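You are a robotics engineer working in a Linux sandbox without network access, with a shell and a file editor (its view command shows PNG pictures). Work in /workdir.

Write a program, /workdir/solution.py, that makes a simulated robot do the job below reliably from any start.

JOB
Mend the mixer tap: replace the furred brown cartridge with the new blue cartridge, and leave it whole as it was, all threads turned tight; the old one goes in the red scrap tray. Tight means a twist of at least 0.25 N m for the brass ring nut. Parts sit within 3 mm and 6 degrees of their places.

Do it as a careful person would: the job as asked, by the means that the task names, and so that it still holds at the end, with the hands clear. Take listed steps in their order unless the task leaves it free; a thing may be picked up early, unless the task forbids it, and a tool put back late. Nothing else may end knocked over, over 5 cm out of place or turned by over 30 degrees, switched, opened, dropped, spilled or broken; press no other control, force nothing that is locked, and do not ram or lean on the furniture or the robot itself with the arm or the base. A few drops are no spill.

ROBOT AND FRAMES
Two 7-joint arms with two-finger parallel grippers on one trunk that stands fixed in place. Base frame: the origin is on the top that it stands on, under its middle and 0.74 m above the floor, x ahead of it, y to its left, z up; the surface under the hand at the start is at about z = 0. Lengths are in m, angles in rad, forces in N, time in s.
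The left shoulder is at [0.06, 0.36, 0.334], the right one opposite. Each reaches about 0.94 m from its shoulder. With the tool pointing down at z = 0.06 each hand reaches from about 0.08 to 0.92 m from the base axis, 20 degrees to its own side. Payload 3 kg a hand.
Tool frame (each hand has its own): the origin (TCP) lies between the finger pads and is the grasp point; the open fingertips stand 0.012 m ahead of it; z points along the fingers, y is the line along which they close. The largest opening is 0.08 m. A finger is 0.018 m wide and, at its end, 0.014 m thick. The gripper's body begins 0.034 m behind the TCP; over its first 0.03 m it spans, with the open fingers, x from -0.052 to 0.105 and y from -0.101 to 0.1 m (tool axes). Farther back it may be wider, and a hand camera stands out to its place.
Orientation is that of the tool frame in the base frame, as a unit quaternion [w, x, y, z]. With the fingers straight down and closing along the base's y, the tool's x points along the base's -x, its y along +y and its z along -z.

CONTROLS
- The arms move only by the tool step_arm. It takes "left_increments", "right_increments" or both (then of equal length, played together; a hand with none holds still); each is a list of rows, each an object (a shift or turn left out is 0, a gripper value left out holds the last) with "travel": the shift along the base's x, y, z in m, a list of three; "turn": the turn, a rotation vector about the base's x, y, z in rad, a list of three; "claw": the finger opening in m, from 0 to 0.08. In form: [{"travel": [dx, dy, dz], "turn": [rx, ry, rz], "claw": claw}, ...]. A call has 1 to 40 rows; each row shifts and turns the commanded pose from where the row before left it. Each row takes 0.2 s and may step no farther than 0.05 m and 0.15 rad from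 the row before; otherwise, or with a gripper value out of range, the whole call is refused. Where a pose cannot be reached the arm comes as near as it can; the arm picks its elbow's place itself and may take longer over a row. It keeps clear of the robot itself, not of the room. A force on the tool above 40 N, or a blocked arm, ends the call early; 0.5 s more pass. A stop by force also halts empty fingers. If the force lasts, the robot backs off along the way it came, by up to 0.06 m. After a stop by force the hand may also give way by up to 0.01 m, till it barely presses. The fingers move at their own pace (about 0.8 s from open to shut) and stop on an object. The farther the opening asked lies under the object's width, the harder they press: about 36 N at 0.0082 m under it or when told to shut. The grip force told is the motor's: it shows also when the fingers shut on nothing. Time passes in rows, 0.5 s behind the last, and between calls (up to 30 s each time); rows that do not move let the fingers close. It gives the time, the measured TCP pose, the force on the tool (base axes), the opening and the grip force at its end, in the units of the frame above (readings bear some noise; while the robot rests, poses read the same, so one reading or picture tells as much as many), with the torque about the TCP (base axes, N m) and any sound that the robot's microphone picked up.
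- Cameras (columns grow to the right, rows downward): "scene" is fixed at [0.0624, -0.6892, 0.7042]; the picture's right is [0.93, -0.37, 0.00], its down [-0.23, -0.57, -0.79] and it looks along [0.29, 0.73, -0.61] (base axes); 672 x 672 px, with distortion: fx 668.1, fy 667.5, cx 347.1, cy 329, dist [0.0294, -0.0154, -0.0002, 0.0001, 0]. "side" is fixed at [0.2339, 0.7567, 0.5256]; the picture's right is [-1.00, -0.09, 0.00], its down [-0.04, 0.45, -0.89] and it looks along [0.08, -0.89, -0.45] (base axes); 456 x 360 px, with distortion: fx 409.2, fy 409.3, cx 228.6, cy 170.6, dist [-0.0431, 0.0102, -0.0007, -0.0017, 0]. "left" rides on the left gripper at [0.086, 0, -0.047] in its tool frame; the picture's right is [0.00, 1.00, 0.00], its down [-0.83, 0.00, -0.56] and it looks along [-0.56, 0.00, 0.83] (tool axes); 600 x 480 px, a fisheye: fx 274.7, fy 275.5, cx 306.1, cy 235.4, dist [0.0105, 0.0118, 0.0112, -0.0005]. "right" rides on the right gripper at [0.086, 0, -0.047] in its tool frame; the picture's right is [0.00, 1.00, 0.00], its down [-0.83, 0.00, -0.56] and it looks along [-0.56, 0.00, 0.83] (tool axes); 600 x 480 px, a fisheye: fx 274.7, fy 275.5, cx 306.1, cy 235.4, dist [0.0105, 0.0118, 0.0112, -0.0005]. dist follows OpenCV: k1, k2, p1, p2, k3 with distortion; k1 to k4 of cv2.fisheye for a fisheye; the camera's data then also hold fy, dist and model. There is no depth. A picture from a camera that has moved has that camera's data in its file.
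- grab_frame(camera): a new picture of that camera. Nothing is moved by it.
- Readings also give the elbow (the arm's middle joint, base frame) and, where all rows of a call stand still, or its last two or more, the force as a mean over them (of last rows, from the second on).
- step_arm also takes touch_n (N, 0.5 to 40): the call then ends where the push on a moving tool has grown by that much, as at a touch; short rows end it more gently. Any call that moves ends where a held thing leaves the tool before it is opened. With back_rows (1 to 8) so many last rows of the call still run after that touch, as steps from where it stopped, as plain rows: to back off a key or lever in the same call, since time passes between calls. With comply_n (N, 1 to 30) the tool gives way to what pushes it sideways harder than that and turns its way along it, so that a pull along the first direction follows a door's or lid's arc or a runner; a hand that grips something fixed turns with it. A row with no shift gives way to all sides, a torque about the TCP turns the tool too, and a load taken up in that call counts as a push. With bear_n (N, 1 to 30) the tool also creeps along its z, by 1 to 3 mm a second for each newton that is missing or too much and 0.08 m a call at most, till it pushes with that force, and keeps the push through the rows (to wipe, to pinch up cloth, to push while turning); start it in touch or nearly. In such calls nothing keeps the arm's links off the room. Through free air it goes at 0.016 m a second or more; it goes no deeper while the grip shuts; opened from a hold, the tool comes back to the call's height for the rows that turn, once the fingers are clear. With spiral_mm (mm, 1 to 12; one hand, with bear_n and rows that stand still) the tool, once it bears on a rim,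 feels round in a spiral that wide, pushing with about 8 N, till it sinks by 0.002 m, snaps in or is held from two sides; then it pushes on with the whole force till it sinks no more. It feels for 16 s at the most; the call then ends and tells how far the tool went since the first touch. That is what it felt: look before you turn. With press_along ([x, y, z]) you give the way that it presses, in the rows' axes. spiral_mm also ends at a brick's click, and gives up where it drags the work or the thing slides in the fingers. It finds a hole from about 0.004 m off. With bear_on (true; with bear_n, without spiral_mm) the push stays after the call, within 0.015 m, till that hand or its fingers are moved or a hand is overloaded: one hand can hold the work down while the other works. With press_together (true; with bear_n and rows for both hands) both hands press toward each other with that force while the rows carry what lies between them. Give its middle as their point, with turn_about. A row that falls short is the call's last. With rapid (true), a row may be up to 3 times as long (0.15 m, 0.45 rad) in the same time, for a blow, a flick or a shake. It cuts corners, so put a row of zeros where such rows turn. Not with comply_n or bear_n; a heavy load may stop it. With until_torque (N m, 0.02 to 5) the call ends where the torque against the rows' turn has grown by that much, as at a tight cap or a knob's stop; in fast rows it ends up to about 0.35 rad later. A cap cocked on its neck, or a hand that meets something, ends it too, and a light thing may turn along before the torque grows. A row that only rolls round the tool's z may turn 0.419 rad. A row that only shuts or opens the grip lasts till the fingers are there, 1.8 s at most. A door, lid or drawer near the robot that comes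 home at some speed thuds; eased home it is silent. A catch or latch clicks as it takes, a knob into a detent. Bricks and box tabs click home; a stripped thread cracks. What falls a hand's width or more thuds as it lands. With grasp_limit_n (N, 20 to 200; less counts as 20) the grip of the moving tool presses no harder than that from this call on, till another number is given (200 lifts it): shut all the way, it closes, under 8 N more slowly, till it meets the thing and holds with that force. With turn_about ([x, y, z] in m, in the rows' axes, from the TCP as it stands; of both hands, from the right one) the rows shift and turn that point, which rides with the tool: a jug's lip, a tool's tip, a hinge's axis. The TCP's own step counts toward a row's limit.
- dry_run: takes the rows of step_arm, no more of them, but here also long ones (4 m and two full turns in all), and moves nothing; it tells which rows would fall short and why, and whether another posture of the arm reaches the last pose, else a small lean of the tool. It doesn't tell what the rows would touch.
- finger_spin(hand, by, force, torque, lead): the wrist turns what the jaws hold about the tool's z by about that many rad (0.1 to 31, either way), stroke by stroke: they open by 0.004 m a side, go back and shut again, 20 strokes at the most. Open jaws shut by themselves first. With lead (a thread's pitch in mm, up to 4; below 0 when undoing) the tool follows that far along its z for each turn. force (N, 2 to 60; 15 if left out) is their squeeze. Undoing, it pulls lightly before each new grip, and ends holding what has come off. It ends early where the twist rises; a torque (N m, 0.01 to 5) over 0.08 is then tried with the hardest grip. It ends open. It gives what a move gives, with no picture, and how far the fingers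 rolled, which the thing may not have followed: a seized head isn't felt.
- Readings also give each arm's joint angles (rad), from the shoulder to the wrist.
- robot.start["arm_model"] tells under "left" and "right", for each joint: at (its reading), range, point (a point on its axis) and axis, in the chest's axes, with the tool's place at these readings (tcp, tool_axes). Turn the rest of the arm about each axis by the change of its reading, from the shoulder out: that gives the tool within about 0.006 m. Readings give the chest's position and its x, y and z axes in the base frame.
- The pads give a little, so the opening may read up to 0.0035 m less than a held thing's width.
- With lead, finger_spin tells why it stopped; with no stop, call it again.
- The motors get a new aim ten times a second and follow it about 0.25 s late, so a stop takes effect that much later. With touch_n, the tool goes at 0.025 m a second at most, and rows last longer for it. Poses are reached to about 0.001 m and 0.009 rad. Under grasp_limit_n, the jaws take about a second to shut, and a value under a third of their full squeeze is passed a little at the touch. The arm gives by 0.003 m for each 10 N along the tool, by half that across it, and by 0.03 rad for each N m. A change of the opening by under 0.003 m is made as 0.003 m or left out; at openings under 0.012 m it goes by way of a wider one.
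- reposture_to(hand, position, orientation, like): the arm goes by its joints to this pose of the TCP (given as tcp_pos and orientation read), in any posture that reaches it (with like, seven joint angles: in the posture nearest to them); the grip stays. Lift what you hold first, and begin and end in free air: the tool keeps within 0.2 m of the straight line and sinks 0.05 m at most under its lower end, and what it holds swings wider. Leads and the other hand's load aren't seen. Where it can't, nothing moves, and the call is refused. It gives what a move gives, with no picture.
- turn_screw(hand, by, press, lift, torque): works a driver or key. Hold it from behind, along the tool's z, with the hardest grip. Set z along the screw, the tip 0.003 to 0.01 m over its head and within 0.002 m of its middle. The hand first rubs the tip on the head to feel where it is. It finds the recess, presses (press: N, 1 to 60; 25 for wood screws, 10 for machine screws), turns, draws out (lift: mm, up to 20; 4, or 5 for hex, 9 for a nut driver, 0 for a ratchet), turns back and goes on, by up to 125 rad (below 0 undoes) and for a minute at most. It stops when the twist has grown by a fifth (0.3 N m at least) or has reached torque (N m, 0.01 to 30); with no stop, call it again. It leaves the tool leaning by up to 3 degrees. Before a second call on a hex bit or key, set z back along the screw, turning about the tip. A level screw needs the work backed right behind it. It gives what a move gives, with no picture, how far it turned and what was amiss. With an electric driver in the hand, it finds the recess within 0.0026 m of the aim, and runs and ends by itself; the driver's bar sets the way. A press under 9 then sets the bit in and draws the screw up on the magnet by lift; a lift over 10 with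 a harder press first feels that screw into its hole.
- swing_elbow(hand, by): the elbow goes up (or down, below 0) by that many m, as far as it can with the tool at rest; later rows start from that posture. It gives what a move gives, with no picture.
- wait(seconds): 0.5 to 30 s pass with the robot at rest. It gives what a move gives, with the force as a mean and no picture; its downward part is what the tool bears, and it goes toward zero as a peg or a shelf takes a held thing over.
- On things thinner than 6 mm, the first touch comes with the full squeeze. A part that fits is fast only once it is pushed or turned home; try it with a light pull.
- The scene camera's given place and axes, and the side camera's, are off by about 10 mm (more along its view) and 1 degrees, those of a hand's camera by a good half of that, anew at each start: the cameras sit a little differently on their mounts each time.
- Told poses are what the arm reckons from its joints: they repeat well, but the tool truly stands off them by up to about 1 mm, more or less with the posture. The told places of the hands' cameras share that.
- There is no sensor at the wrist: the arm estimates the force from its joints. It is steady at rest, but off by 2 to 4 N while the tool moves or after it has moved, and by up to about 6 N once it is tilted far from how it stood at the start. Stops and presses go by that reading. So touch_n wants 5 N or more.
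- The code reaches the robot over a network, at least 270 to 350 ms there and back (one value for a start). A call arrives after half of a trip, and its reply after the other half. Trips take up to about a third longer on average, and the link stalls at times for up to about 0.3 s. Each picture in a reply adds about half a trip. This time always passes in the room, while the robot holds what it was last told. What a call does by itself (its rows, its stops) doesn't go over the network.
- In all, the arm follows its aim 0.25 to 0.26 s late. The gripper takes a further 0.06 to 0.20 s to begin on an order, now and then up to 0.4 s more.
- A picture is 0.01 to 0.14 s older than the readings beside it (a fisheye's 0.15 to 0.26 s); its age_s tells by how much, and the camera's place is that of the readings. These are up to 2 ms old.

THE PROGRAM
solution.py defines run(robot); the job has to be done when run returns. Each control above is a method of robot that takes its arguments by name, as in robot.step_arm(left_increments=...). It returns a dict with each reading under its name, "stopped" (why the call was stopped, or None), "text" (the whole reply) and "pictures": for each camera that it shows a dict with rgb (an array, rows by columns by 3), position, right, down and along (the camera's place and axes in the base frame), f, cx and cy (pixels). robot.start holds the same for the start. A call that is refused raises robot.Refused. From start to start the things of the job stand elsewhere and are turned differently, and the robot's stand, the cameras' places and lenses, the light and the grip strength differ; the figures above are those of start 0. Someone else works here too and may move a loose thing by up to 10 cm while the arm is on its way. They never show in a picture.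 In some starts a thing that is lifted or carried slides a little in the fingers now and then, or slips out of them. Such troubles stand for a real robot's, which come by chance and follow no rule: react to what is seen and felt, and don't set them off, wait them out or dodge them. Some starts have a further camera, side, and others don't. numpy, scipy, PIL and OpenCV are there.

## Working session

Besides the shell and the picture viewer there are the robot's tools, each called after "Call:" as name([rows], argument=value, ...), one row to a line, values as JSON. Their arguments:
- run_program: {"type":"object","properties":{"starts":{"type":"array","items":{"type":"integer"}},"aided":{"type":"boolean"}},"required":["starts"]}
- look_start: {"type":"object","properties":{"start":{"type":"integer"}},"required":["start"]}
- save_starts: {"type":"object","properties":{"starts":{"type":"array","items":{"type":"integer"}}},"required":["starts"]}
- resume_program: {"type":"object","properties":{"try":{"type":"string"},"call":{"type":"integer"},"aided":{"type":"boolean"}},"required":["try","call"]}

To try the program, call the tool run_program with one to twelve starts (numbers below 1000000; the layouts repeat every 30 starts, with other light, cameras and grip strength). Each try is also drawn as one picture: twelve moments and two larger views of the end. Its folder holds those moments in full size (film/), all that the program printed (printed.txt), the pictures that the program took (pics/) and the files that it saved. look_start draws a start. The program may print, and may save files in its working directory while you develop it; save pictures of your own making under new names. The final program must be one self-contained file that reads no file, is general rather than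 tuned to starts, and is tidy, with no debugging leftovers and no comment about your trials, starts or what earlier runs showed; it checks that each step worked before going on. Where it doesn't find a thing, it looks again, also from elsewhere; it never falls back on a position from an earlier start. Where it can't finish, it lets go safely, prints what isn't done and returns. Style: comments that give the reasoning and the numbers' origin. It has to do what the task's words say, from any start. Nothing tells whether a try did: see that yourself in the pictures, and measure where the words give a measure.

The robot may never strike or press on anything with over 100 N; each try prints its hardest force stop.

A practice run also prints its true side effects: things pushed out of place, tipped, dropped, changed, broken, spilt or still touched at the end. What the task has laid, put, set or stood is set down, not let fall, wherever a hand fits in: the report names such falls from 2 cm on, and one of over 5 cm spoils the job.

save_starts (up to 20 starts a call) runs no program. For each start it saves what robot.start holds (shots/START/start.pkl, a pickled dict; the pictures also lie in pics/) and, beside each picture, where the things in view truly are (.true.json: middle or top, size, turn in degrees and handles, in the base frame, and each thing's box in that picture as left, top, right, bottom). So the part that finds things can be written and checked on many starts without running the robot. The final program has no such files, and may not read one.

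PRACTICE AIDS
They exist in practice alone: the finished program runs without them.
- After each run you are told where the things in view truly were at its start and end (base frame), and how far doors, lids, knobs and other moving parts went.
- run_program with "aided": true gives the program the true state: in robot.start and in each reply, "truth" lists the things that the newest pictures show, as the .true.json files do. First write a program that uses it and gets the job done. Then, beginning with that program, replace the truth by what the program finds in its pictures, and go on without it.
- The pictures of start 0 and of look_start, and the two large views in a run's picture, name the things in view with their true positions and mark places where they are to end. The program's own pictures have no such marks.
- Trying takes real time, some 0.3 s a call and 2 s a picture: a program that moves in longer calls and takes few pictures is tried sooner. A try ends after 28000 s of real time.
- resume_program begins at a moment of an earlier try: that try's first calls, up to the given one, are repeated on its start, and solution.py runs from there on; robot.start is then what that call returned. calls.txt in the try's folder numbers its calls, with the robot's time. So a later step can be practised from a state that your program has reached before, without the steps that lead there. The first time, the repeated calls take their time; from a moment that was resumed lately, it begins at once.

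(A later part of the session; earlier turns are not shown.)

```bash
cd /workdir/dev; cat src/p6_arm.py src/p7_scout.py
```

```text
# --------------------------------------------------------------------------------------------
# One arm
# --------------------------------------------------------------------------------------------

class Trouble(Exception):
    """A step didn't work; it may be tried again after a new look."""


class Lost(Exception):
    """Trying again has not helped, so the job can't be finished."""


FINGERS_DOWN = frame(turn=(np.pi, 0, 0))  # tool z down, tool x along the base's x


def tool_at(place, yaw, tilt=0.0):
    """A tool pose with its camera toward yaw; a tilt above 0 raises the camera's side."""
    return upright(*place, yaw) @ FINGERS_DOWN @ frame(turn=(0, tilt, 0))


def lean_and_yaw(pose):
    """Splits a tool's orientation into a yaw with the fingers down and the lean after it."""
    axis = np.cross(-UP, pose[:3, 2])
    size = np.linalg.norm(axis)
    lean = axis / (size + 1e-12) * np.arctan2(size, -pose[2, 2])
    return lean, heading(Rotation.from_rotvec(-lean).apply(pose[:3, 0]))


class Arm:
    # The wrist's roll, counted from where the camera faces the shoulder. The last joint's range
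    # is 164 degrees either way from 45; 30 are kept for what the elbow's own moves take of it.
    ROLL_MIDDLE, ROLL_SPAN = 45 * DEG, 134 * DEG

    def __init__(self, robot, side):
        self.robot, self.side = robot, side
        self.outward = 1 if side == 'left' else -1
        self.shoulder = np.array([0.06, 0.36 * self.outward, 0.334])
        self.mount = np.zeros(6)
        self.holding = None  # the width of what the fingers hold
        self.sounds = ''
        self.fell_short = False
        self.note(robot.start)
        self.aim = self.pose  # the commanded pose, from which all rows count

    def note(self, reply):
        self.reply = reply
        w, *xyz = reply[self.side + '_orientation']
        self.pose = frame(reply[self.side + '_tcp_pos'], Rotation.from_quat([*xyz, w]).as_rotvec())
        self.place = self.pose[:3, 3]
        self.opening = reply[self.side + '_width']
        self.force = np.array(reply[self.side + '_force'])
        self.twist = reply[self.side + '_torque'][2]
        self.sounds += ' '.join(line for line in reply['text'].splitlines() if 'heard' in line)

    def look(self):
        picture = self.robot.grab_frame(camera=self.side)['pictures'][self.side]
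        return View(picture, self.place, self.opening, self.mount)

    def middle_yaw(self, place):
        """The tool's yaw at this place with the last joint in the middle of its range."""
        return heading(self.shoulder - place) - self.outward * self.ROLL_MIDDLE

    def roll(self, pose):
        return wrap(lean_and_yaw(pose)[1] - self.middle_yaw(pose[:3, 3]))

    def reaches(self, pose):
        """The wrist, 0.21 m behind the TCP, has to keep off both arms' feet and within this one's length."""
        wrist = pose[:3, 3] - 0.21 * pose[:3, 2]
        return (0.285 < apart(wrist, self.shoulder) < 0.775 and apart(pose[:3, 3], self.shoulder) > 0.19
                and apart(wrist, self.shoulder * (1, -1, 1)) > 0.22 and abs(self.roll(pose)) < self.ROLL_SPAN)

    def can_go(self, *goals):
        """Whether the robot itself finds this way in reach and clear of its other arm."""
        reply = self.robot.dry_run(**{self.side + '_increments': self.rows(goals, 0.1, 0.35)})
        return 'fall short' not in reply['text']

    def play(self, rows, **options):
        """Runs rows of step_arm. Returns whether a touch, a force or a twist ended them early."""
        for first in range(0, len(rows), 40):
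            batch = rows[first:first + 40]
            try:
                self.note(self.robot.step_arm(**{self.side + '_increments': batch}, **options))
            except self.robot.Refused as refusal:
                raise Trouble(f'the robot refused a move ({refusal})') from None
            self.fell_short = 'out of reach' in self.reply['text']
            if self.reply['stopped'] or self.fell_short or 'bear_n' in options:
                self.aim = self.pose  # the robot has taken a new aim about here
            else:
                for row in batch:
                    place = self.aim[:3, 3] + row.get('travel', 0)
                    self.aim = frame(turn=row.get('turn', (0, 0, 0))) @ self.aim
                    self.aim[:3, 3] = place
            if self.holding is not None and self.opening < self.holding / 2:
                self.holding = None
                raise Trouble('the part slipped out of the fingers')
            if self.reply['stopped']:
                return True
            if self.fell_short:
                break
        return False

    def rows(self, goals, pace, turn_pace=0.14):
        """Rows from the aim through the goals; the wrist never rolls across its stops."""
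        rows, now = [], self.aim
        for goal in goals:
            ends = [(pose[:3, 3], lean_and_yaw(pose)[0], self.roll(pose)) for pose in (now, goal)]
            shift, leaning, rolling = (b - a for a, b in zip(*ends))
            rolling += wrap(self.middle_yaw(ends[1][0]) - self.middle_yaw(ends[0][0]))
            yaw = lean_and_yaw(now)[1]
            count = int(max(np.linalg.norm(shift) / pace, (np.linalg.norm(leaning) + abs(rolling)) / turn_pace)) + 1
            for share in np.arange(1, count + 1) / count:
                pose = frame(turn=ends[0][1] + share * leaning) @ tool_at((0, 0, 0), yaw + share * rolling)
                turn = Rotation.from_matrix(pose[:3, :3] @ now[:3, :3].T).as_rotvec()
                rows.append({'travel': (shift / count).tolist(), 'turn': turn.tolist()})
                now = pose
            now = goal
        return rows

    def move(self, *goals, opening=None):
        """Through free air, by way of all the goals: 0.2 m/s empty and 0.125 m/s with a part."""
        rows = self.rows(goals, 0.04 if self.holding is None else 0.025)
        if opening is not None:
            rows[0]['claw'] = opening
        if self.play(rows):
            raise Trouble('the hand met something on its way')
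        if self.fell_short and np.linalg.norm(self.place - goals[-1][:3, 3]) > 0.02:
            raise Trouble('a pose was out of reach')
        # Readings scatter by 0.4 mm round the true aim, so they correct the reckoned one by a share.
        off = inverse(self.aim) @ self.pose
        share = 0.35 if np.linalg.norm(off[:3, 3]) < 1.5 * MM else 1.0
        self.aim = self.aim @ frame(share * off[:3, 3], share * Rotation.from_matrix(off[:3, :3]).as_rotvec())

    def settle(self, goal):
        """Moves there, and again while more than the arm's usual scatter is left."""
        for _ in range(4):
            self.move(goal)
            off = inverse(goal) @ self.pose
            if np.linalg.norm(off[:3, 3]) < 0.7 * MM and Rotation.from_matrix(off[:3, :3]).magnitude() < 0.01:
                return
        if self.fell_short:
            raise Trouble('a pose was out of reach')

    def feel(self, shift, push=8.0, pace=4 * MM):
        """Moves slowly by the shift, or till something resists. Returns whether something did.

        The force is told 2 to 4 N off in motion, so a stop counts only if it comes twice at one spot.
        """
        goal, way = self.aim[:3, 3] + shift, np.array(shift) / np.linalg.norm(shift)
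        for attempt in range(8):
            before, aim = self.place, self.aim
            rest = (goal - aim[:3, 3]) @ way
            count = int(abs(rest) / pace) + 1
            if not self.play([{'travel': (way * rest / count).tolist()}] * count, touch_n=push):
                return False
            self.aim = shifted(aim, way * ((self.place - aim[:3, 3]) @ way))  # it stays on the rows' line
            if attempt and (self.place - before) @ way < 1 * MM:
                break
        return True

    def press(self, force, rows=({},) * 7, lift=0.0, **options):
        """Pushes straight down with that force through the rows, then takes the push off and lifts."""
        self.play(list(rows), bear_n=force, press_along=[0, 0, -1], **options)
        self.play([{'travel': [0, 0, 0.3 * MM * force + lift]}])  # the arm gives by 3 mm for each 10 N
        self.aim = self.pose

    def spin(self, angle, **options):
        """Rolls the wrist by that angle, anticlockwise as seen from above."""
        count = int(abs(angle) / 0.35) + 1
        return self.play([{'turn': (-self.aim[:3, 2] * angle / count).tolist()}] * count, **options)

    def grip(self, width):
        """Shuts the fingers on something of that width. The pads give by up to 3.5 mm; a tray's rim adds 3."""
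        before = self.opening
        self.play([{'claw': 0.0}, {}, {}])
        found = self.opening
        if not -4 * MM < found - width < 2 * MM:
            self.open(before)
            raise Trouble(f'the fingers shut to {found / MM:.0f} mm, not to {width / MM:.0f} mm')
        self.holding = width

    def open(self, opening):
        self.holding = None
        self.play([{'claw': min(opening, 0.08)}, {}])


# --------------------------------------------------------------------------------------------
# Getting about, and keeping track of where things are
# --------------------------------------------------------------------------------------------

CRUISE = 0.25    # at this TCP height a held cartridge's foot passes 15 mm over the fitted lever
STANDOFF = 0.05  # from where the last look before a grip is taken
RIM = 0.028      # the height that clears a tray
SEEN = 0.19      # a part's edges agree by 0.25 to 0.5 where it is, and by under 0.15 elsewhere


def finger_points(opening):
    """Points (tool frame) on the fingers, which thicken toward their roots."""
    return np.vstack([grid(np.array([-0.009, 0.009]), side * (opening / 2 + np.array([0, thick])), z).reshape(-1, 3)
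                      for side in (-1, 1) for thick, z in ((0.014, 0.012), (0.018, -0.005), (0.03, -0.02))])


# Points (tool frame) on the palm, the camera and the wrist.
HAND = np.vstack([grid(np.linspace(-0.052, 0.04, 7), np.linspace(-0.1, 0.1, 14), z).reshape(-1, 3) for z in (-0.034, -0.09)]
                 + [grid(np.linspace(0.055, 0.105, 4), np.linspace(-0.025, 0.025, 4), z).reshape(-1, 3) for z in (-0.034, -0.07)]
                 + [radius * toward(angle) + z * UP for angle in np.arange(0, 360, 20) * DEG
                    for radius, z in ((0.055, -0.14), (0.09, -0.21), (0.07, -0.27))])
APPROACH = np.vstack([HAND, HAND - STANDOFF * UP])  # the room that it takes up as it comes and goes


class Scout:
    """The right arm does all the work: it reaches the tap and both trays. The left keeps away."""

    def __init__(self, robot):
        self.arm, self.idle_arm = Arm(robot, 'right'), Arm(robot, 'left')
        self.tap = self.pattern = self.table = self.tray = None
        self.lying = {}   # the last known pose of each loose part
        self.held = None  # the held part's pose in the tool frame
        self.misses = []  # tool poses at which a grip has failed

    def route(self, goal):
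        """Up, off the wall, across and down to the goal. Near the leaflet the way goes higher."""
        ends, height, limit = (self.arm.aim, goal), CRUISE, np.inf
        if self.table is not None:
            line = np.linspace(*(pose[:3, 3] * (1, 1, 0) + 0.2 * UP for pose in ends), 20)
            height += 0.09 * (self.table.gap(line) < 0.1)
            limit = self.table.wall - 0.13  # the palm needs 0.115 m to turn round
        start, end = (shifted(pose, UP * max(height - pose[2, 3], 0)) for pose in ends)
        detour = [shifted(pose, (limit - pose[0, 3], 0, 0)) for pose in (start, end) if pose[0, 3] > limit]
        return [start, *detour, end, goal]

    def travel(self, goal, opening=None):
        up, *onward = self.route(goal)
        self.arm.move(up)
        self.arm.move(*onward, opening=opening)

    def is_safe(self, tool):
        """Whether the hand gets there without meeting the wall, the leaflet or the tap."""
        if self.table is None:
            return True
        swept = carry(tool, APPROACH)
        return self.table.gap(swept) > 5 * MM and (
            self.on_tap(tool) or not WHOLE_TAP.contains(carry(inverse(self.tap), swept), 3 * MM).any())

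    def first_possible(self, tools):
        """The first of these tool poses that the arm can safely get to, or None."""
        refused = []
        for tool in filter(self.is_safe, filter(self.arm.reaches, tools)):
            if not any(np.allclose(tool, other, atol=0.2) and apart(tool[:3, 3], other[:3, 3]) < 0.025 for other in refused):
                if self.arm.can_go(*self.route(tool @ frame(-STANDOFF * UP)), tool):
                    return tool
                refused.append(tool)
        return None

    def crowding(self, tool, opening, but=None):
        """How badly the hand would stand in the way of things there; 0 if it is clear of all."""
        hand, fingers = carry(tool, HAND), carry(tool, finger_points(opening))
        points = np.vstack([hand, fingers])
        things = [(part.shape, pose) for part, pose in self.lying.items() if part is not but]
        things += [(SLAB, self.tap), (BODY if but in self.lying and self.on_tap(self.lying[but]) else WHOLE_TAP, self.tap)]
        count = 0
        for shape, pose in things:
            inside = carry(inverse(pose), points)
            count += shape.contains(inside, 8 * MM).any() and 1 + 2 * shape.contains(inside, 1 * MM).any()
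        # The trays' rims are 25 mm high and run just inside where the bare wood ends.
        count += 2 * ((fingers[:, 2] < RIM) & (abs(self.table.free(fingers) + 0.004) < 0.012)).any()
        floor = np.where(self.table.free(hand) > 0.01, 0.004, RIM)
        return count + 50 * max(0.025 - self.table.gap(points), 0) + 300 * max((floor - hand[:, 2]).max(), 0)

    def is_clear(self, tool):
        return self.table is None or self.crowding(tool, 0.08) == 0

    def look_from(self, place, yaw=np.pi):
        """A picture from that place with the camera toward yaw, or from as near as the arm gets."""
        changes = sorted(((shift, turn) for shift in level_spread(240, 20) for turn in np.arange(-90, 91, 30) * DEG),
                         key=lambda change: np.linalg.norm(change[0]) + 0.06 * abs(change[1]))
        tool = self.first_possible(filter(self.is_clear, (tool_at(place + shift, yaw + turn) for shift, turn in changes)))
        if tool is None:
            raise Trouble('there is no place to look from')
        self.travel(tool, 0.08 if self.held is None else None)
        return self.arm.look()

    def look_over(self, spot):
        return self.look_from(np.array([spot[0], spot[1], CRUISE]))

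    def look_round(self, spot):
        """Up to four close pictures of the spot, from all sides and about 35 degrees off the vertical."""
        views = []
        for way in self.arm.middle_yaw(spot) + np.array([-135, -45, 45, 135]) * DEG:
            tools = (tool_at(spot + aside * toward(way) - CAMERA[0, 3] * toward(way + turn) + height * UP, way + turn)
                     for aside, height in ((0.125, 0.10), (0.09, 0.08), (0.125, 0.15), (0.07, 0.11), (0.125, 0.23))
                     for turn in np.array([0, -20, 20, -40, 40]) * DEG)
            tool = self.first_possible(filter(self.is_clear, tools))
            if tool is not None:
                self.travel(tool, 0.08)
                views.append(self.arm.look())
        return views or [self.look_over(spot)]

    # ---- the first look round ----

    def survey(self):
        """Finds the tap and the red tray and maps the table. Returns the pictures from over the tap."""
        aside = np.array([0.24, 0.88, 0.42])
        self.idle_arm.move(tool_at(aside, self.idle_arm.middle_yaw(aside)))
        views = [self.look_from(np.array([0.36, -0.27, 0.40]))]
        for x, y in ((0.30, 0.05), (0.24, -0.05), (0.38, 0.12), (0.30, 0.0)):
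            views.append(self.look_from(np.array([x, y, 0.40])))
            if self.measure_tap(spot_tap(views[-1]), views):
                break
        else:
            raise Trouble('the tap was not found')
        self.tray = self.table.red_tray(views[0])
        return views[1:]

    def measure_tap(self, guesses, views):
        """Six more views from round the slab fix the camera's mount, the tap's pose and its pattern."""
        if not guesses:
            return False
        middle = carry(guesses[0], np.array([0.04, 0, 0]))
        places = [middle + 0.055 * toward(k * 144 * DEG) + UP * (0.25, 0.31)[k % 2] for k in range(6)]
        close = [self.look_from(place, self.arm.middle_yaw(place) + (46 * k - 115) * DEG) for k, place in enumerate(places)]
        if calibrate(close, guesses[0]) > 0.6 * MM:
            self.arm.mount[:] = 0
            return False
        fits = [fit_slab(close, fit_slab(close, guess, 8)[0], 3) for guess in guesses]
        tap, slab = max(fits, key=lambda fit: fit[1] + rate(close, DOME.shape, fit[0] @ frame(DOME.seat * UP)))
        log('tap', tap[:2, 3], heading(tap[:3, 0]) / DEG, slab, self.arm.mount * 1000)
        if slab < 0.15:
            return False
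        views += close
        self.tap, self.pattern = tap, np.median([speckle_map(view, tap) for view in close], 0)
        self.table = Table(views, tap)
        return True

    # ---- the tap and the tray ----

    def seat(self, part):
        return self.tap @ upright(0, 0, part.seat, part.key or 0.0)

    def on_tap(self, pose):
        return apart(pose[:3, 3], self.tap[:3, 3]) < 0.03 and pose[2, 3] > 0.1

    def see_tap(self, view):
        """Updates the tap's pose from this view, or else from farther up. Returns whether all is as it was."""
        tap = tracked = track_tap(view, self.tap, self.pattern)
        for x, y in ((0, 0), (-0.06, 0.06), (0.06, -0.06)):
            if tap is None:
                view = self.look_from(self.tap[:3, 3] + (x, y, 0.38))
                poses = (track_tap(view, guess, self.pattern) for guess in [self.tap] + spot_tap(view))
                tap = next((pose for pose in poses if pose is not None), None)
        if tap is None:
            raise Trouble('the tap is out of sight')
        change, self.tap = inverse(self.tap) @ tap, tap
        return tracked is not None and np.linalg.norm(change[:3, 3]) < 3 * MM and abs(heading(change[:3, 0])) < 0.05

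    def see_tray(self):
        """Finds the red tray anew, looking first where it was. Returns the picture."""
        spots = [] if self.tray is None else [self.tray, self.tray + (0.05, 0.05, 0)]
        for x, y, _ in spots + self.sweep(self.tap[:3, 3]):
            view = self.look_from(np.array([x, y, 0.32]))
            tray = self.table.red_tray(view)
            if tray is not None:
                self.tray = tray
                return view
        raise Trouble('the red tray was not found')

    # ---- loose parts ----

    def screens(self):
        return [(BODY, self.tap), (SLAB, self.tap)]

    def sweep(self, near):
        """Spots that cover the table top, the nearest first."""
        spots = grid(np.arange(0.17, 0.7, 0.18), np.arange(-0.63, 0.5, 0.18), 0).reshape(-1, 3)
        return sorted(spots[self.table.room(spots) > -0.04], key=lambda spot: apart(spot, near))

    def see_part(self, part, view, drag=8):
        """Updates a loose part's pose from this view. Returns whether it still is about where it was."""
        pose, agreement = find_near(view, part, self.lying[part], self.screens(), drag)
        log('see', part.name, round(agreement, 2), pose=pose, part=part)
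        if agreement > SEEN:
            self.lying[part] = pose
        return agreement > SEEN

    def see_held(self, part, view):
        held, agreement = find_held(view, part, self.held)
        log('held', part.name, round(agreement, 2), pose=view.tool @ held, part=part)
        if agreement > SEEN / 2:  # the fingers hide some of it, and there is no doubt that it is there
            self.held = held

    def candidates(self, part, views, around, reach):
        """For each way that the part can rest, its best pose within reach and the agreement; best first."""
        others = [carry(pose, other.middle) for other, pose in self.lying.items() if other is not part]

        def allowed(points):
            gaps = [np.hypot(*(points - other)[:, :2].T) for other in others + [self.tap[:3, 3]]]
            return (self.table.room(points) > 0) & (np.min(gaps, 0) > 0.03)

        fits = []
        for rest in part.rests:
            trials = list(resting_trials(part, rest, around, reach, self.tap, allowed))
            guesses = [guess for view in views for guess in best_guesses(view, part, trials, self.screens(), 8 // len(views))
                       if right_colour(views, part, guess, self.table.grey)]
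            fits.append(best_fit(views, part, guesses, (3 * MM, 3 * MM, 2 * MM, 0.03, 0.03, 0.05), behind=self.screens()))
        log('candidates', part.name, [(round(fit[1], 2), fit[0] is not None and carry(fit[0], part.middle).round(3)) for fit in fits])
        return sorted(fits, key=lambda fit: -fit[1])

    def examine(self, part, spot):
        """Looks at the spot from all sides. If the part is there, notes its pose and returns True."""
        views = self.look_round(spot)
        if spot[2] > 0.1:
            trials = list(perched_trials(part, self.tap))
            guesses = [guess for view in views for guess in best_guesses(view, part, trials, self.screens(), 2)]
            pose, agreement = best_fit(views, part, guesses, (3 * MM,) * 3 + (0.08,) * 3, behind=self.screens())
        else:
            pose, agreement = self.candidates(part, views, spot, 0)[0]
        log('examine', part.name, len(views), round(agreement, 2), pose=pose, part=part)
        if agreement < SEEN:
            return False
        self.lying[part] = self.with_lug(views, pose) if part is NEW and pose[2, 2] > 0.7 else pose
        return True

    def with_lug(self, views, pose):
        """The square stem tells the cartridge's turn only to a quarter; the lug tells the rest."""
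        quarters = [pose @ upright(0, 0, 0, k * np.pi / 2) for k in range(4)]
        if self.on_tap(pose) and pose[2, 3] < NEW.seat + 0.012:  # that deep, the lug is in its slot
            return max(quarters, key=lambda quarter: quarter[:3, 0] @ self.seat(NEW)[:3, 0])
        # If no view shows it, it is on a side that none faced; the look in the hand checks that guess.
        quarters.sort(key=lambda quarter: quarter[0, 0])
        scores = [lug_shows(views, quarter) for quarter in quarters]
        pose = quarters[np.argmax([SEEN if score is None else score for score in scores])]
        log('lug', [c and round(float(c), 2) for c in scores], pose=pose, part=NEW)
        return pose

    def search(self, part, near):
        """Finds a part whose place is in doubt: on the tap, round where it last was, then anywhere."""
        if near[2] > 0.1 and apart(near, self.tap[:3, 3]) < 0.2:  # the hand goes on for a while after a slip
            self.see_tap(self.look_over(self.tap[:3, 3]))
            if self.examine(part, carry(self.seat(part), part.middle)):
                return
        for spot in [near] + self.sweep(near):
            tried = []
            for pose, agreement in self.candidates(part, [self.look_over(spot)], spot, 0.12):
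                if agreement > 0.7 * SEEN and all(apart(carry(pose, part.middle), other) > 0.02 for other in tried):
                    tried.append(carry(pose, part.middle))
                    if self.examine(part, tried[-1]):
                        return
        raise Lost(f'the {part.name} was not found')
```

```bash
cd /workdir/dev; cat src/p3_view.py; cat devhook.py; cat d7.py; cat d3.py; cat h.py; cat build.sh
```

```text
# --------------------------------------------------------------------------------------------
# Pictures of a hand's camera
# --------------------------------------------------------------------------------------------

# The camera's nominal pose in the tool frame, as the robot's description gives it.
CAMERA = np.array([[0, -0.8265, -0.5630, 0.0858],
                   [1, 0, 0, 0],
                   [0, -0.5630, 0.8265, -0.0473],
                   [0, 0, 0, 1]])
# Brightness and two colour differences; colour counts double, as shadows hardly change it.
OPPONENT = np.array([[0.58, 0.58, 0.58], [1.41, 0, -1.41], [-0.82, 1.63, -0.82]], np.float32)


def blur(image, sigma):
    return cv2.GaussianBlur(image, (0, 0), sigma)


def sample(image, pixels):
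    """The image's values at an array of (column, row); zero outside it."""
    pixels = pixels.astype(np.float32)
    flat = pixels.reshape(-1, pixels.shape[-2], 2)
    values = cv2.remap(image, flat[..., 0], flat[..., 1], cv2.INTER_LINEAR)
    return values.reshape(pixels.shape[:-1] + image.shape[2:])


def tints(rgb):
    """Red over green and green over blue, as logarithms: they don't depend on the brightness."""
    logs = np.log(rgb + 4)
    return logs[..., :2] - logs[..., 1:]


class View:
    """One picture with its camera's pose. mount is the arm's own, shared correction of CAMERA."""

    def __init__(self, picture, tcp, opening, mount):
        self.rgb = picture['rgb'].astype(np.float32)
        self.focal = np.array([picture['f'], picture['fy']])
        self.centre = np.array([picture['cx'], picture['cy']])
        self.dist = np.array(picture['dist'], float)
        self.mount = mount
        axes = np.column_stack([picture['right'], picture['down'], picture['along']])
        self.tool = frame(tcp, Rotation.from_matrix(axes @ CAMERA[:3, :3].T).as_rotvec())
        self.clear = self.clear_of_hand(opening)
        # Contrast relative to the brightness around, so that edges in shadow count alike.
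        self.contrast = blur(self.rgb, 0.7) @ OPPONENT.T / (blur(self.rgb.mean(2), 10) + 25)[..., None]
        self.ridges = self.edge_field()
        self.tints = tints(blur(self.rgb, 1))

    def camera(self, mount=None):
        mount = self.mount if mount is None else mount
        return self.tool @ CAMERA @ frame(mount[:3], mount[3:])

    def eye(self):
        return self.camera()[:3, 3]

    def bend(self, angle):
        square, k = angle * angle, self.dist
        return 1 + square * (k[0] + square * (k[1] + square * (k[2] + square * k[3])))

    def pixels(self, points):
        seen = carry(inverse(self.camera()), points)
        off_axis = np.hypot(seen[..., 0], seen[..., 1]) + 1e-12
        angle = np.minimum(np.arctan2(off_axis, seen[..., 2]), 1.6)
        return seen[..., :2] * (angle * self.bend(angle) / off_axis)[..., None] * self.focal + self.centre

    def rays(self, pixels):
        """Unit rays in the camera's frame."""
        flat = (pixels - self.centre) / self.focal
        bent = np.hypot(flat[..., 0], flat[..., 1])[..., None] + 1e-12
        angle = bent
        for _ in range(10):
            angle = bent / self.bend(angle)
        return np.concatenate([np.sin(angle) * flat / bent, np.cos(angle)], -1)

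    def meet(self, rays, z, mount=None):
        """Where camera rays meet the level plane at height z."""
        camera = self.camera(mount)
        rays = rays @ camera[:3, :3].T
        return camera[:3, 3] + rays * (z - camera[2, 3]) / rays[..., 2:]

    def clear_of_hand(self, opening):
        """1 where the picture shows the room: inside the lens's circle, off the palm and fingers."""
        rows, columns = self.rgb.shape[:2]
        rays = self.rays(grid(np.arange(columns * 1.0), np.arange(rows * 1.0), 0)[..., :2])
        in_tool = rays @ CAMERA[:3, :3].T
        # The lens shows 63 degrees round its axis; the palm begins 73 degrees from the fingers' way.
        clear = (rays[..., 2] > np.cos(63 * DEG)) & (-in_tool[..., 0] < np.tan(73 * DEG) * in_tool[..., 2])
        clear = clear.astype(np.float32)
        for side in (-1, 1):
            for y0, y1, z0, z1 in ((2, 18, -12, 15), (8, 26, -22, 0), (14, 34, -34, -14)):  # tip to root
                corners = np.array([(x, side * (opening / 2 / MM + y), z)
                                    for x in (-12, 12) for y in (y0, y1) for z in (z0, z1)]) * MM
                outline = cv2.convexHull(self.pixels(carry(self.tool, corners)).astype(np.int32))
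                cv2.fillConvexPoly(clear, outline, 0)
        return clear

    def edge_field(self):
        """Per pixel (cos, sin) of twice the edge normal's angle, as long as the edge is distinct."""
        dx = cv2.Sobel(self.contrast, -1, 1, 0, scale=0.125)
        dy = cv2.Sobel(self.contrast, -1, 0, 1, scale=0.125)
        field = np.dstack([(dx * dx - dy * dy).sum(2), (2 * dx * dy).sum(2)])
        field /= ((dx * dx + dy * dy).sum(2) + 0.04 ** 2)[..., None]
        # Taking off the wider mean removes the wood's grain and soft shadows, and keeps thin edges.
        return (blur(field, 0.8) - 0.7 * blur(field, 5)) * self.clear[..., None]

    def outline(self, shape, pose, behind=()):
        """The shape's visible edges: points in the base frame, their pixels and pixel normals.

        behind lists (shape, pose) of things that may stand in the way.
        """
        eye = self.eye()
        points, ways = shape.edges(carry(inverse(pose), eye))
        points, ways = carry(pose, points), ways @ pose[:3, :3].T
        for other, where in behind:
            back = inverse(where)
            shown = ~other.hides(carry(back, points), carry(back, eye))
            points, ways = points[shown], ways[shown]
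        pixels = self.pixels(points)
        tangents = self.pixels(points + 0.1 * MM * ways) - pixels
        normals = tangents[:, ::-1] * (1, -1) / (np.linalg.norm(tangents, axis=1, keepdims=True) + 1e-12)
        return points, pixels, normals

    def agreement(self, pixels, normals):
        """How well the picture's edges run as the normals say, point by point (1 at best)."""
        twice = np.stack([normals[:, 0] ** 2 - normals[:, 1] ** 2, 2 * normals[:, 0] * normals[:, 1]], -1)
        return (sample(self.ridges, pixels) * twice).sum(-1)


def weakest(agreement, normals, expected):
    """The mean agreement of the edges that run the way that agrees least.

    So a tray's or the leaflet's straight edge can't pass for a part. expected is the sum of
    n n' over the normals that should show; three more in each way keep a few points from deciding.
    """
    sizes, ways = np.linalg.eigh(expected + 3 * np.eye(2))
    x, y = (normals @ ways / np.sqrt(sizes)).T
    return (agreement @ (x * x + y * y) - np.hypot(agreement @ (x * x - y * y), agreement @ (2 * x * y))) / 2


def refine(views, shape, pose, freedom, axes=None, reach=5.0, behind=(), channels=None):
    """Moves a pose till the shape's edges lie on those of the pictures.

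    freedom: how far it may be off, as three shifts and three turns in the axes given (the base's
    if none), about its own origin. reach: how far to look for edges, in pixels.
    Returns the pose and the agreement of its edges.
    """
    axes = np.eye(3) if axes is None else axes
    freedom = np.array(freedom, float)
    moved = np.zeros(6)
    for width in (reach, reach / 2, 1.5, 1.5):
        offsets = np.arange(-2 * width, 2 * width + 0.1, 0.5)
        slopes, strengths = [], []
        for view in views:
            points, pixels, normals = view.outline(shape, pose, behind)
            shown = sample(view.clear, pixels) > 0.99 if len(points) else []
            if not np.any(shown):
                continue
            points, pixels, normals = points[shown], pixels[shown], normals[shown]
            motions = list(axes.T) + [np.cross(axis, points - pose[:3, 3]) for axis in axes.T]
            slopes.append(np.column_stack([((view.pixels(points + 1e-5 * motion) - pixels) * normals).sum(1)
                                           for motion in motions]) * freedom / 1e-5)
            across = pixels[:, None] + offsets[:, None] * normals[:, None]
            image = view.contrast if channels is None else channels(view)
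            # The step across the edge, averaged along it: texture cancels, a true edge doesn't.
            step = sum(sign * sample(image, across + (0.5 * sign * normals + k * normals[:, ::-1] * (1, -1))[:, None])
                       for sign in (-1, 1) for k in (-2, -1, 0, 1, 2)) / 5
            step = (step.reshape(len(points), len(offsets), -1) ** 2).sum(2)
            strengths.append((step / (step.max(1, keepdims=True) + 0.03 ** 2)) ** 2)
        if not slopes:
            return pose, 0.0
        slopes, strengths = np.vstack(slopes), np.vstack(strengths)
        change = np.zeros(6)
        for spread in np.geomspace(width, max(width / 2, 0.9), 8):
            pull = strengths * np.exp(-0.5 * ((offsets - (slopes @ change)[:, None]) / spread) ** 2)
            total = pull.sum(1) + 1e-9
            trust = total / (total + 1.0) / spread ** 2
            change = np.linalg.solve((slopes.T * trust) @ slopes + np.eye(6),
                                     (slopes.T * trust) @ (pull @ offsets / total) - moved)
        moved += change
        change *= freedom
        place = pose[:3, 3] + axes @ change[:3]
        pose = frame(turn=axes @ change[3:]) @ pose
        pose[:3, 3] = place
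    return pose, rate(views, shape, pose, behind)


def rate(views, shape, pose, behind=()):
    """The agreement of the shape's edges at this pose; hidden ones count as half a miss."""
    total = 0.0
    for view in views:
        _, pixels, normals = view.outline(shape, pose, behind)
        if len(pixels):
            every = view.outline(shape, pose)[2]
            expected = ((normals.T * sample(view.clear, pixels)) @ normals + every.T @ every) / 2
            total += weakest(view.agreement(pixels, normals), normals, expected)
    return total / len(views)


def scan(view, shape, pose, shifts, behind=()):
    """The agreement with the picture for the pose moved by each of these small shifts."""
    points, pixels, normals = view.outline(shape, pose, behind)
    if len(points) < 30:
        return np.zeros(len(shifts))
    slopes = np.stack([view.pixels(points + MM * axis) - pixels for axis in np.eye(3)]) / MM
    moved = pixels + (shifts @ slopes.reshape(3, -1)).reshape(len(shifts), -1, 2)
    return weakest(view.agreement(moved, normals), normals, normals.T @ normals + 5 * np.eye(2))


# ---- development hooks (never part of the final file) ----
import pickle as _pk, sys as _sys, time as _time
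TRUTH = {}
_count = [0]
TN = {LEVER: 'chrome lever', DOME: 'chrome dome', NUT: 'brass ring nut', OLD: 'furred brown cartridge', NEW: 'blue cartridge'}
def _truth(rep):
    for t in rep.get('truth') or []: TRUTH[t['name']] = t
_last = [None]
def _look(self):
    if _count[0] > 230: _count[0] = 0; raise Lost('picture cap')
    rep = self.robot.grab_frame(camera=self.side); _truth(rep); _last[0] = {t['name']: t for t in rep.get('truth') or []}
    picture = rep['pictures'][self.side]
    f = _sys._getframe(1); names = []; part = ''
    while f.f_code.co_name not in ('run', 'persist', '_persist2'):
        names.append(f.f_code.co_name); part = part or getattr(f.f_locals.get('part'), 'name', ''); f = f.f_back
    names = [n for n in names[::-1] if n not in ('look_from', '<listcomp>', '<lambda>')]
    name = '%03d_%s_%s' % (_count[0], '-'.join(names[-2:]), part.replace(' ', '')); _count[0] += 1
    d = {k: v for k, v in self.reply.items() if k not in ('pictures', 'arm_model')}
    d.update(pic=picture, truth=rep.get('truth'), hand=self.side, mount=self.mount.copy())
    _pk.dump(d, open(name + '.pkl', 'wb'))
    with open('log.txt', 'a') as f: print('@', name, file=f)
    v = View(picture, self.place, self.opening, self.mount); v.name = name
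    return v
Arm.look = _look
_note = Arm.note
def _note2(self, reply):
    _note(self, reply); _truth(reply)
    extra = [x for x in reply['text'].split('\n') if not x.startswith(('clock', 'left_', 'right_', 'chest', 'left joints allow', 'right joints allow'))]
    lean, yaw = lean_and_yaw(self.pose)
    with open('log.txt', 'a') as f:
        f.write('[%.1f] %s p=%s yaw=%.1f lean=%s F=%s Tz=%.2f w=%.4f g=%.0f j7=%.2f %s\n' % (reply['clock'], self.side[0], self.place.round(4), yaw / DEG, (lean[:2] / DEG).round(1), self.force, self.twist, self.opening, reply[self.side + '_grip_force'], reply[self.side + '_joint angles'][6], ' | '.join(extra)[:220]))
Arm.note = _note2
def log(*a, pose=None, part=None):
    if pose is not None:
        a += ('at', carry(pose, part.middle).round(3), 'tilt %.0f' % (np.arccos(np.clip(pose[2, 2], -1, 1)) / DEG))
        t = (_last[0] or {}).get(TN[part])
        if t is not None:
            mid = part.middle if part not in (OLD, NEW) else np.array([0.0017, 0, 0.035])
            dy = wrap(heading(pose[:3, 0]) - t['yaw'] * DEG + (np.pi / 2 if part in (OLD, NEW) else 0)) / DEG
            a += ('ERR', ((carry(pose, mid) - t['centre']) * 1000).round(1), 'dyaw %.1f' % dy if part.key is not None else '', 'truetilt', t['tilt'])
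    with open('log.txt', 'a') as f: print('#', *a, file=f)
np.set_printoptions(suppress=True, linewidth=200, precision=4)
# fault injection: parts are let fall in motion, somewhere on their way
_travel = Job.travel; _persist = Job.persist; _now = [None]; _rng = [None]
def _persist2(self, step, part):
    _now[0] = part
    if _rng[0] is None: _rng[0] = np.random.default_rng(int(1e4 * self.arm.place[0]) + SEED)
    return _persist(self, step, part)
Job.persist = _persist2
def _travel2(self, goal, opening=None):
    part, arm, rng = _now[0], self.arm, _rng[0]
    if arm.holding is not None and DROPS.get(part, 0) > 0 and rng.random() < CHANCE:
        rows = arm.rows(self.route(goal), 0.025)
        if len(rows) > 6:
            DROPS[part] -= 1
            k = int(rng.integers(0, min(len(rows) - 3, 22))); rows[k]['claw'] = 0.08; arm.holding = None
            arm.play(rows[:k + 3] + [{}] * 5)
            rep = arm.robot.grab_frame(camera='right'); t = {x['name']: x for x in rep['truth']}.get(TN[part])
            print('DROP', part.name, arm.place.round(2), '->', t and (t['centre'], t['tilt'])); log('DROP', part.name)
            raise Trouble('injected')
    _travel(self, goal, opening)
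Job.travel = _travel2
SEED = 1
CHANCE = 0.6
DROPS = {LEVER: 1, DOME: 1, NUT: 1, OLD: 1, NEW: 1}
TN = {LEVER: 'chrome lever', DOME: 'chrome dome', NUT: 'brass ring nut', OLD: 'furred brown cartridge', NEW: 'blue cartridge'}
def _spot(self, part, view):
    t = TRUTH[TN[part]]; c = np.array(t['centre']); log('truth', {k: v for k, v in t.items() if k != 'box'})
    yaw = t['yaw'] * DEG
    if part is NEW:
        yaw -= np.pi / 2
        return upright(*(c - 0.0017 * toward(yaw))[:2], t['foot_top_z'][0], yaw)
    if part is LEVER:
        R = upright(0, 0, 0, yaw) @ frame(turn=(0, t['tilt'] * DEG, 0))
        p = c - R[:3, :3] @ np.array([0.038, 0, 0.012]); p[2] = 0.016 * np.sin(t['tilt'] * DEG)
        return frame(p) @ R
    return upright(*c[:2], t['foot_top_z'][0], yaw)
Job.spot = _spot
Job.in_hand = lambda self, part, view: None
_l2 = Arm.look
def _look3(self):
    import sys
    f = sys._getframe(1); names = []; part = ''
    while f.f_code.co_name not in ('mend', 'run'):
        names.append(f.f_code.co_name); part = part or getattr(f.f_locals.get('part'), 'name', ''); f = f.f_back
    self.tag = '-'.join(names[::-1][:2]) + '_' + part.replace(' ', '')
    return _l2(self)
Arm.look = _look3


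def tr(job, part, keep=False):
    rep = job.arm.robot.grab_frame(camera='right'); _truth(rep); return TRUTH[TN[part]]
def run(robot):
    job = Job(robot); arm = job.arm; rng = np.random.default_rng(int(1e4 * arm.place[0]))
    try:
        job.survey(); job.lying[NEW] = job.spot(NEW, None)
        out = []
        for k in range(6):
            job.pull_off(LEVER, (0, np.pi))
            arm.settle(job.offer(LEVER, LEVER.mouth + 0.003)); arm.sounds = ''
            arm.feel(-(LEVER.mouth - LEVER.seat + 0.006) * UP, pace=2.5 * MM)
            if k % 2 == 0 or (arm.pose @ job.held)[2, 3] - LEVER.seat > 0.004: arm.press(25 if k % 2 == 0 else 12)
            a = arm.sounds; arm.sounds = ''
            arm.open(LEVER.opening); arm.move(shifted(arm.aim, 0.028 * UP)); b = arm.sounds; arm.sounds = ''
            t1 = tr(job, LEVER)['tilt']
            arm.play([{'claw': 0.0}, {}]); arm.feel(-0.015 * UP, pace=2.5 * MM); z0 = arm.place[2]; arm.press(25); z1 = arm.place[2]
            arm.move(shifted(arm.aim, 0.03 * UP)); arm.open(0.054)
            t = tr(job, LEVER)
            out.append('%s/%s/%d>%s/%d %.1f %.1f' % (a[7:], b[7:], t1, arm.sounds[7:], t['tilt'], z0 * 1000 - 200, z1 * 1000 - 200))
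        print(' | '.join(out))
        job.pull_off(LEVER, (0, np.pi)); job.park(LEVER)
        job.pull_off(DOME, np.arange(-90, 270, 30) * DEG); job.park(DOME)
        stuck = []
        for k in range(30):
            c = np.array(tr(job, DOME)['centre']) if k == 0 else np.array(t['centre'])
            tool = tool_at((c[0] + rng.normal() * 0.001, c[1] + rng.normal() * 0.001, DOME.grip), np.pi + rng.uniform(-.3, .3))
            arm.move(tool)
            limit = (200, 20)[k % 2]
            arm.play([{'claw': 0.0}, {}, {}], grasp_limit_n=limit); w = arm.opening
            arm.move(shifted(arm.aim, 0.015 * UP)); arm.move(shifted(arm.aim, -0.0152 * UP))
            arm.open(DOME.opening); arm.move(shifted(arm.aim, 0.012 * UP))
            t = tr(job, DOME)
            if t['centre'][2] > 0.026:
                res = [limit, w]
                for name in ('wait', 'push', 'regrip', 'twist'):
                    if name == 'wait': arm.play([{}] * 10)
                    else:
                        arm.move(shifted(arm.aim, -0.012 * UP))
                        if name == 'push': arm.move(shifted(arm.aim, -0.006 * UP)); arm.move(shifted(arm.aim, 0.006 * UP))
                        if name == 'regrip': arm.play([{'claw': 0.0}, {}, {}], grasp_limit_n=20); arm.open(DOME.opening)
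                        if name == 'twist': arm.spin(0.5); arm.spin(-0.5)
                        arm.move(shifted(arm.aim, 0.012 * UP))
                    t = tr(job, DOME); res.append((name, t['centre'][2]))
                    if t['centre'][2] < 0.026: break
                stuck.append(res)
        print('stuck', stuck)
    except Trouble as e:
        import traceback
        print('TROUBLE', e, [f.name for f in traceback.extract_tb(e.__traceback__)], job.arm.place, out)
"""dev helpers: load the sources and saved pictures"""
import pickle, glob, sys, os
SRC = os.path.dirname(os.path.abspath(__file__)) + '/src/'
for f in sorted(glob.glob(SRC + 'p*.py')): exec(compile(open(f).read(), f, 'exec'))
np.set_printoptions(suppress=True, linewidth=200, precision=4)
def load(f, mount, hand='right'):
    d = pickle.load(open(f, 'rb'))
    hand = d.get('hand', hand)
    v = View(d['pic'], d[hand + '_tcp_pos'], d[hand + '_width'], mount)
    v.truth = {t['name']: t for t in d['truth'] or []}; v.name = os.path.basename(f)[:-4]; v.d = d
    return v
def draw(v, items, scale=4, pad=15, box=None, text=''):
    px = [v.outline(*it)[1] for it in items]
    allp = np.vstack(px)
    if box is None:
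        c = (allp.min(0) + allp.max(0)) / 2; r = (allp.max(0) - allp.min(0)).max() / 2 + pad
    else: c, r = np.array(box[:2]), box[2]
    S = scale if scale > 20 else 600
    k = S / (2 * r)
    M = np.array([[k, 0, S / 2 - k * c[0]], [0, k, S / 2 - k * c[1]]])
    im = cv2.warpAffine(np.clip(v.rgb * min(2.5, 110 / v.rgb.mean()), 0, 255).astype(np.uint8)[:, :, ::-1], M, (S, S), flags=cv2.INTER_CUBIC)
    for p, col in zip(px, [(0, 255, 0), (255, 255, 0), (255, 0, 255), (0, 255, 255)] * 3):
        for q in p @ M[:, :2].T + M[:, 2]: cv2.circle(im, tuple(np.round(q * 4).astype(int)), 5, col, -1, cv2.LINE_AA, 2)
    cv2.putText(im, v.name + ' ' + text, (3, 14), 0, 0.5, (0, 255, 255), 1)
    return im
def sheet(ims, cols=3, out='/tmp/a.png'):
    h = max(i.shape[0] for i in ims); w = max(i.shape[1] for i in ims)
    M = np.zeros((-(-len(ims) // cols) * h, cols * w, 3), np.uint8)
    for k, im in enumerate(ims): M[k // cols * h:k // cols * h + im.shape[0], k % cols * w:k % cols * w + im.shape[1]] = im
    cv2.imwrite(out, M)
def log(*a): print('  #', *a)
TN = {LEVER: 'chrome lever', DOME: 'chrome dome', NUT: 'brass ring nut', OLD: 'furred brown cartridge', NEW: 'blue cartridge'}
def ld(f):
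    if not f.startswith('/'): f = sorted(glob.glob('/workdir/runs/' + f + '*.pkl'))[0]
    m = pickle.load(open(f, 'rb'))['mount']
    if int(f.split('/')[-2][:3]) <= 18: m[:3] += CAMERA[:3, :3].T @ (0, 0, -0.002)
    v = load(f, m); v.name = f.split('/')[-2].replace('start', '') + ' ' + v.name[:3]; v.file = f
    return v
def true_pose(v, part):
    t = v.truth.get(TN[part])
    if t is None: return None
    c = np.array(t['centre']); yaw = t['yaw'] * DEG
    if part in (NEW, OLD):
        yaw -= np.pi / 2
        return upright(*(c - 0.0017 * toward(yaw))[:2], c[2] - 0.035, yaw)
    if part is LEVER:
        R = upright(0, 0, 0, yaw) @ frame(turn=(0, t['tilt'] * DEG, 0))
        return frame(c - R[:3, :3] @ np.array([0.038, 0, 0.012])) @ R
    return upright(*c[:2], c[2] - t['size'][2] / 2, yaw)
def crop(v, shape, pose, S=600, pad=15):
    allp = v.outline(shape, pose)[1]
    c = (allp.min(0) + allp.max(0)) / 2; r = (allp.max(0) - allp.min(0)).max() / 2 + pad
    k = S / (2 * r); M = np.array([[k, 0, S / 2 - k * c[0]], [0, k, S / 2 - k * c[1]]])
    return cv2.warpAffine(np.clip(v.rgb * min(2.5, 110 / v.rgb.mean()), 0, 255).astype(np.uint8)[:, :, ::-1], M, (S, S), flags=cv2.INTER_CUBIC)
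#!/bin/sh
cd /workdir/dev; cat src/p*.py devhook.py $1 > ../solution.py; python -c "import ast;ast.parse(open('../solution.py').read())"
```

```bash
cd /workdir/runs/028_start67; ls | head -80; grep -n "shake\|TROUBLE\|placing" log.txt | head -30; cat calls.txt | head -150 | cut -c1-150 | tail -90
```

```text
000_prepare-survey_.pkl
001_prepare-survey_.pkl
002_survey-measure_tap_.pkl
003_survey-measure_tap_.pkl
004_survey-measure_tap_.pkl
005_survey-measure_tap_.pkl
006_survey-measure_tap_.pkl
007_survey-measure_tap_.pkl
008_search-look_over_newcartridge.pkl
009_examine-look_round_newcartridge.pkl
010_examine-look_round_newcartridge.pkl
011_examine-look_round_newcartridge.pkl
012_examine-look_round_newcartridge.pkl
013_pull_off-hover_over_tap_lever.pkl
014_park-set_down_lever.pkl
015_park-set_down_lever.pkl
016_pull_off-hover_over_tap_dome.pkl
017_park-set_down_dome.pkl
018_set_down-shake_off_dome.pkl
019_set_down-shake_off_dome.pkl
020_set_down-shake_off_dome.pkl
021_set_down-shake_off_dome.pkl
022_set_down-shake_off_dome.pkl
023_set_down-shake_off_dome.pkl
024_set_down-shake_off_dome.pkl
025_set_down-shake_off_dome.pkl
026_park-set_down_dome.pkl
027_unscrew-hover_over_tap_ringnut.pkl
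028_unscrew-hover_over_tap_ringnut.pkl
029_unscrew-hover_over_tap_ringnut.pkl
030_unscrew-hover_over_tap_ringnut.pkl
031_unscrew-hover_over_tap_ringnut.pkl
032_unscrew-hover_over_tap_ringnut.pkl
033_unscrew-hover_over_tap_ringnut.pkl
034_unscrew-hover_over_tap_ringnut.pkl
calls.txt
film
film.png
log.txt
pics
printed.txt
solution.py
58:# placing [ 0.48 -0.18  0.  ] lean 0
78:# placing [ 0.48 -0.29  0.  ] lean 0
88:@ 018_set_down-shake_off_dome
89:# shake 0.07 0.16
96:@ 019_set_down-shake_off_dome
97:# shake 0.09 0.15
104:@ 020_set_down-shake_off_dome
105:# shake 0.09 0.11
112:@ 021_set_down-shake_off_dome
113:# shake 0.09 0.13
120:@ 022_set_down-shake_off_dome
121:# shake 0.09 0.12
128:@ 023_set_down-shake_off_dome
129:# shake 0.08 0.13
136:@ 024_set_down-shake_off_dome
137:# shake 0.08 0.11
144:@ 025_set_down-shake_off_dome
145:# shake 0.08 0.12
164:# TROUBLE the fingers shut to 56 mm, not to 50 mm
173:# TROUBLE the fingers shut to 56 mm, not to 50 mm
182:# TROUBLE the fingers shut to 56 mm, not to 50 mm
191:# TROUBLE the fingers shut to 56 mm, not to 50 mm
201:# TROUBLE the fingers shut to 56 mm, not to 50 mm
212:# TROUBLE the fingers shut to 56 mm, not to 50 mm
221:# TROUBLE the fingers shut to 56 mm, not to 50 mm
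230:# TROUBLE the fingers shut to 56 mm, not to 50 mm
61 104.1 s step_arm
62 106.0 s step_arm
63 107.8 s step_arm
64 108.7 s dry_run
65 109.9 s step_arm
66 115.4 s step_arm
67 115.9 s grab_frame
68 117.3 s step_arm
69 119.9 s step_arm
70 121.3 s step_arm
71 122.7 s step_arm
72 123.9 s step_arm
73 124.3 s grab_frame
74 125.0 s dry_run
75 126.8 s step_arm
76 129.8 s step_arm
77 130.1 s grab_frame
78 131.5 s step_arm
79 134.1 s step_arm
80 136.0 s step_arm
81 139.0 s step_arm
82 139.8 s dry_run
83 141.2 s step_arm
84 146.7 s step_arm
85 147.0 s grab_frame
86 148.3 s step_arm
87 150.9 s step_arm
88 152.2 s step_arm
89 153.9 s step_arm
90 154.9 s step_arm
91 155.2 s grab_frame
92 156.4 s step_arm
93 158.7 s step_arm
94 159.7 s step_arm
95 161.3 s step_arm
96 162.8 s step_arm
97 163.9 s step_arm
98 164.1 s grab_frame
99 165.4 s step_arm
100 167.7 s step_arm
101 168.7 s step_arm
102 170.9 s step_arm
103 172.3 s step_arm
104 173.3 s step_arm
105 173.6 s grab_frame
106 174.9 s step_arm
107 177.2 s step_arm
108 178.5 s step_arm
109 180.6 s step_arm
110 182.2 s step_arm
111 183.4 s step_arm
112 183.7 s grab_frame
113 184.9 s step_arm
114 187.1 s step_arm
115 188.2 s step_arm
116 190.1 s step_arm
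117 191.6 s step_arm
118 192.6 s step_arm
119 192.9 s grab_frame
120 194.2 s step_arm
121 196.4 s step_arm
122 197.5 s step_arm
123 200.0 s step_arm
124 201.5 s step_arm
125 202.6 s step_arm
126 202.9 s grab_frame
127 204.1 s step_arm
128 206.4 s step_arm
129 207.4 s step_arm
130 209.1 s step_arm
131 210.7 s step_arm
132 211.7 s step_arm
133 212.0 s grab_frame
134 213.3 s step_arm
135 215.6 s step_arm
136 216.6 s step_arm
137 218.8 s step_arm
138 220.4 s step_arm
139 221.4 s step_arm
140 221.7 s grab_frame
141 223.0 s step_arm
142 225.2 s step_arm
143 226.2 s step_arm
144 228.4 s step_arm
145 229.8 s step_arm
146 231.1 s step_arm
147 231.4 s grab_frame
148 233.7 s step_arm
149 236.9 s step_arm
150 237.2 s grab_frame
```

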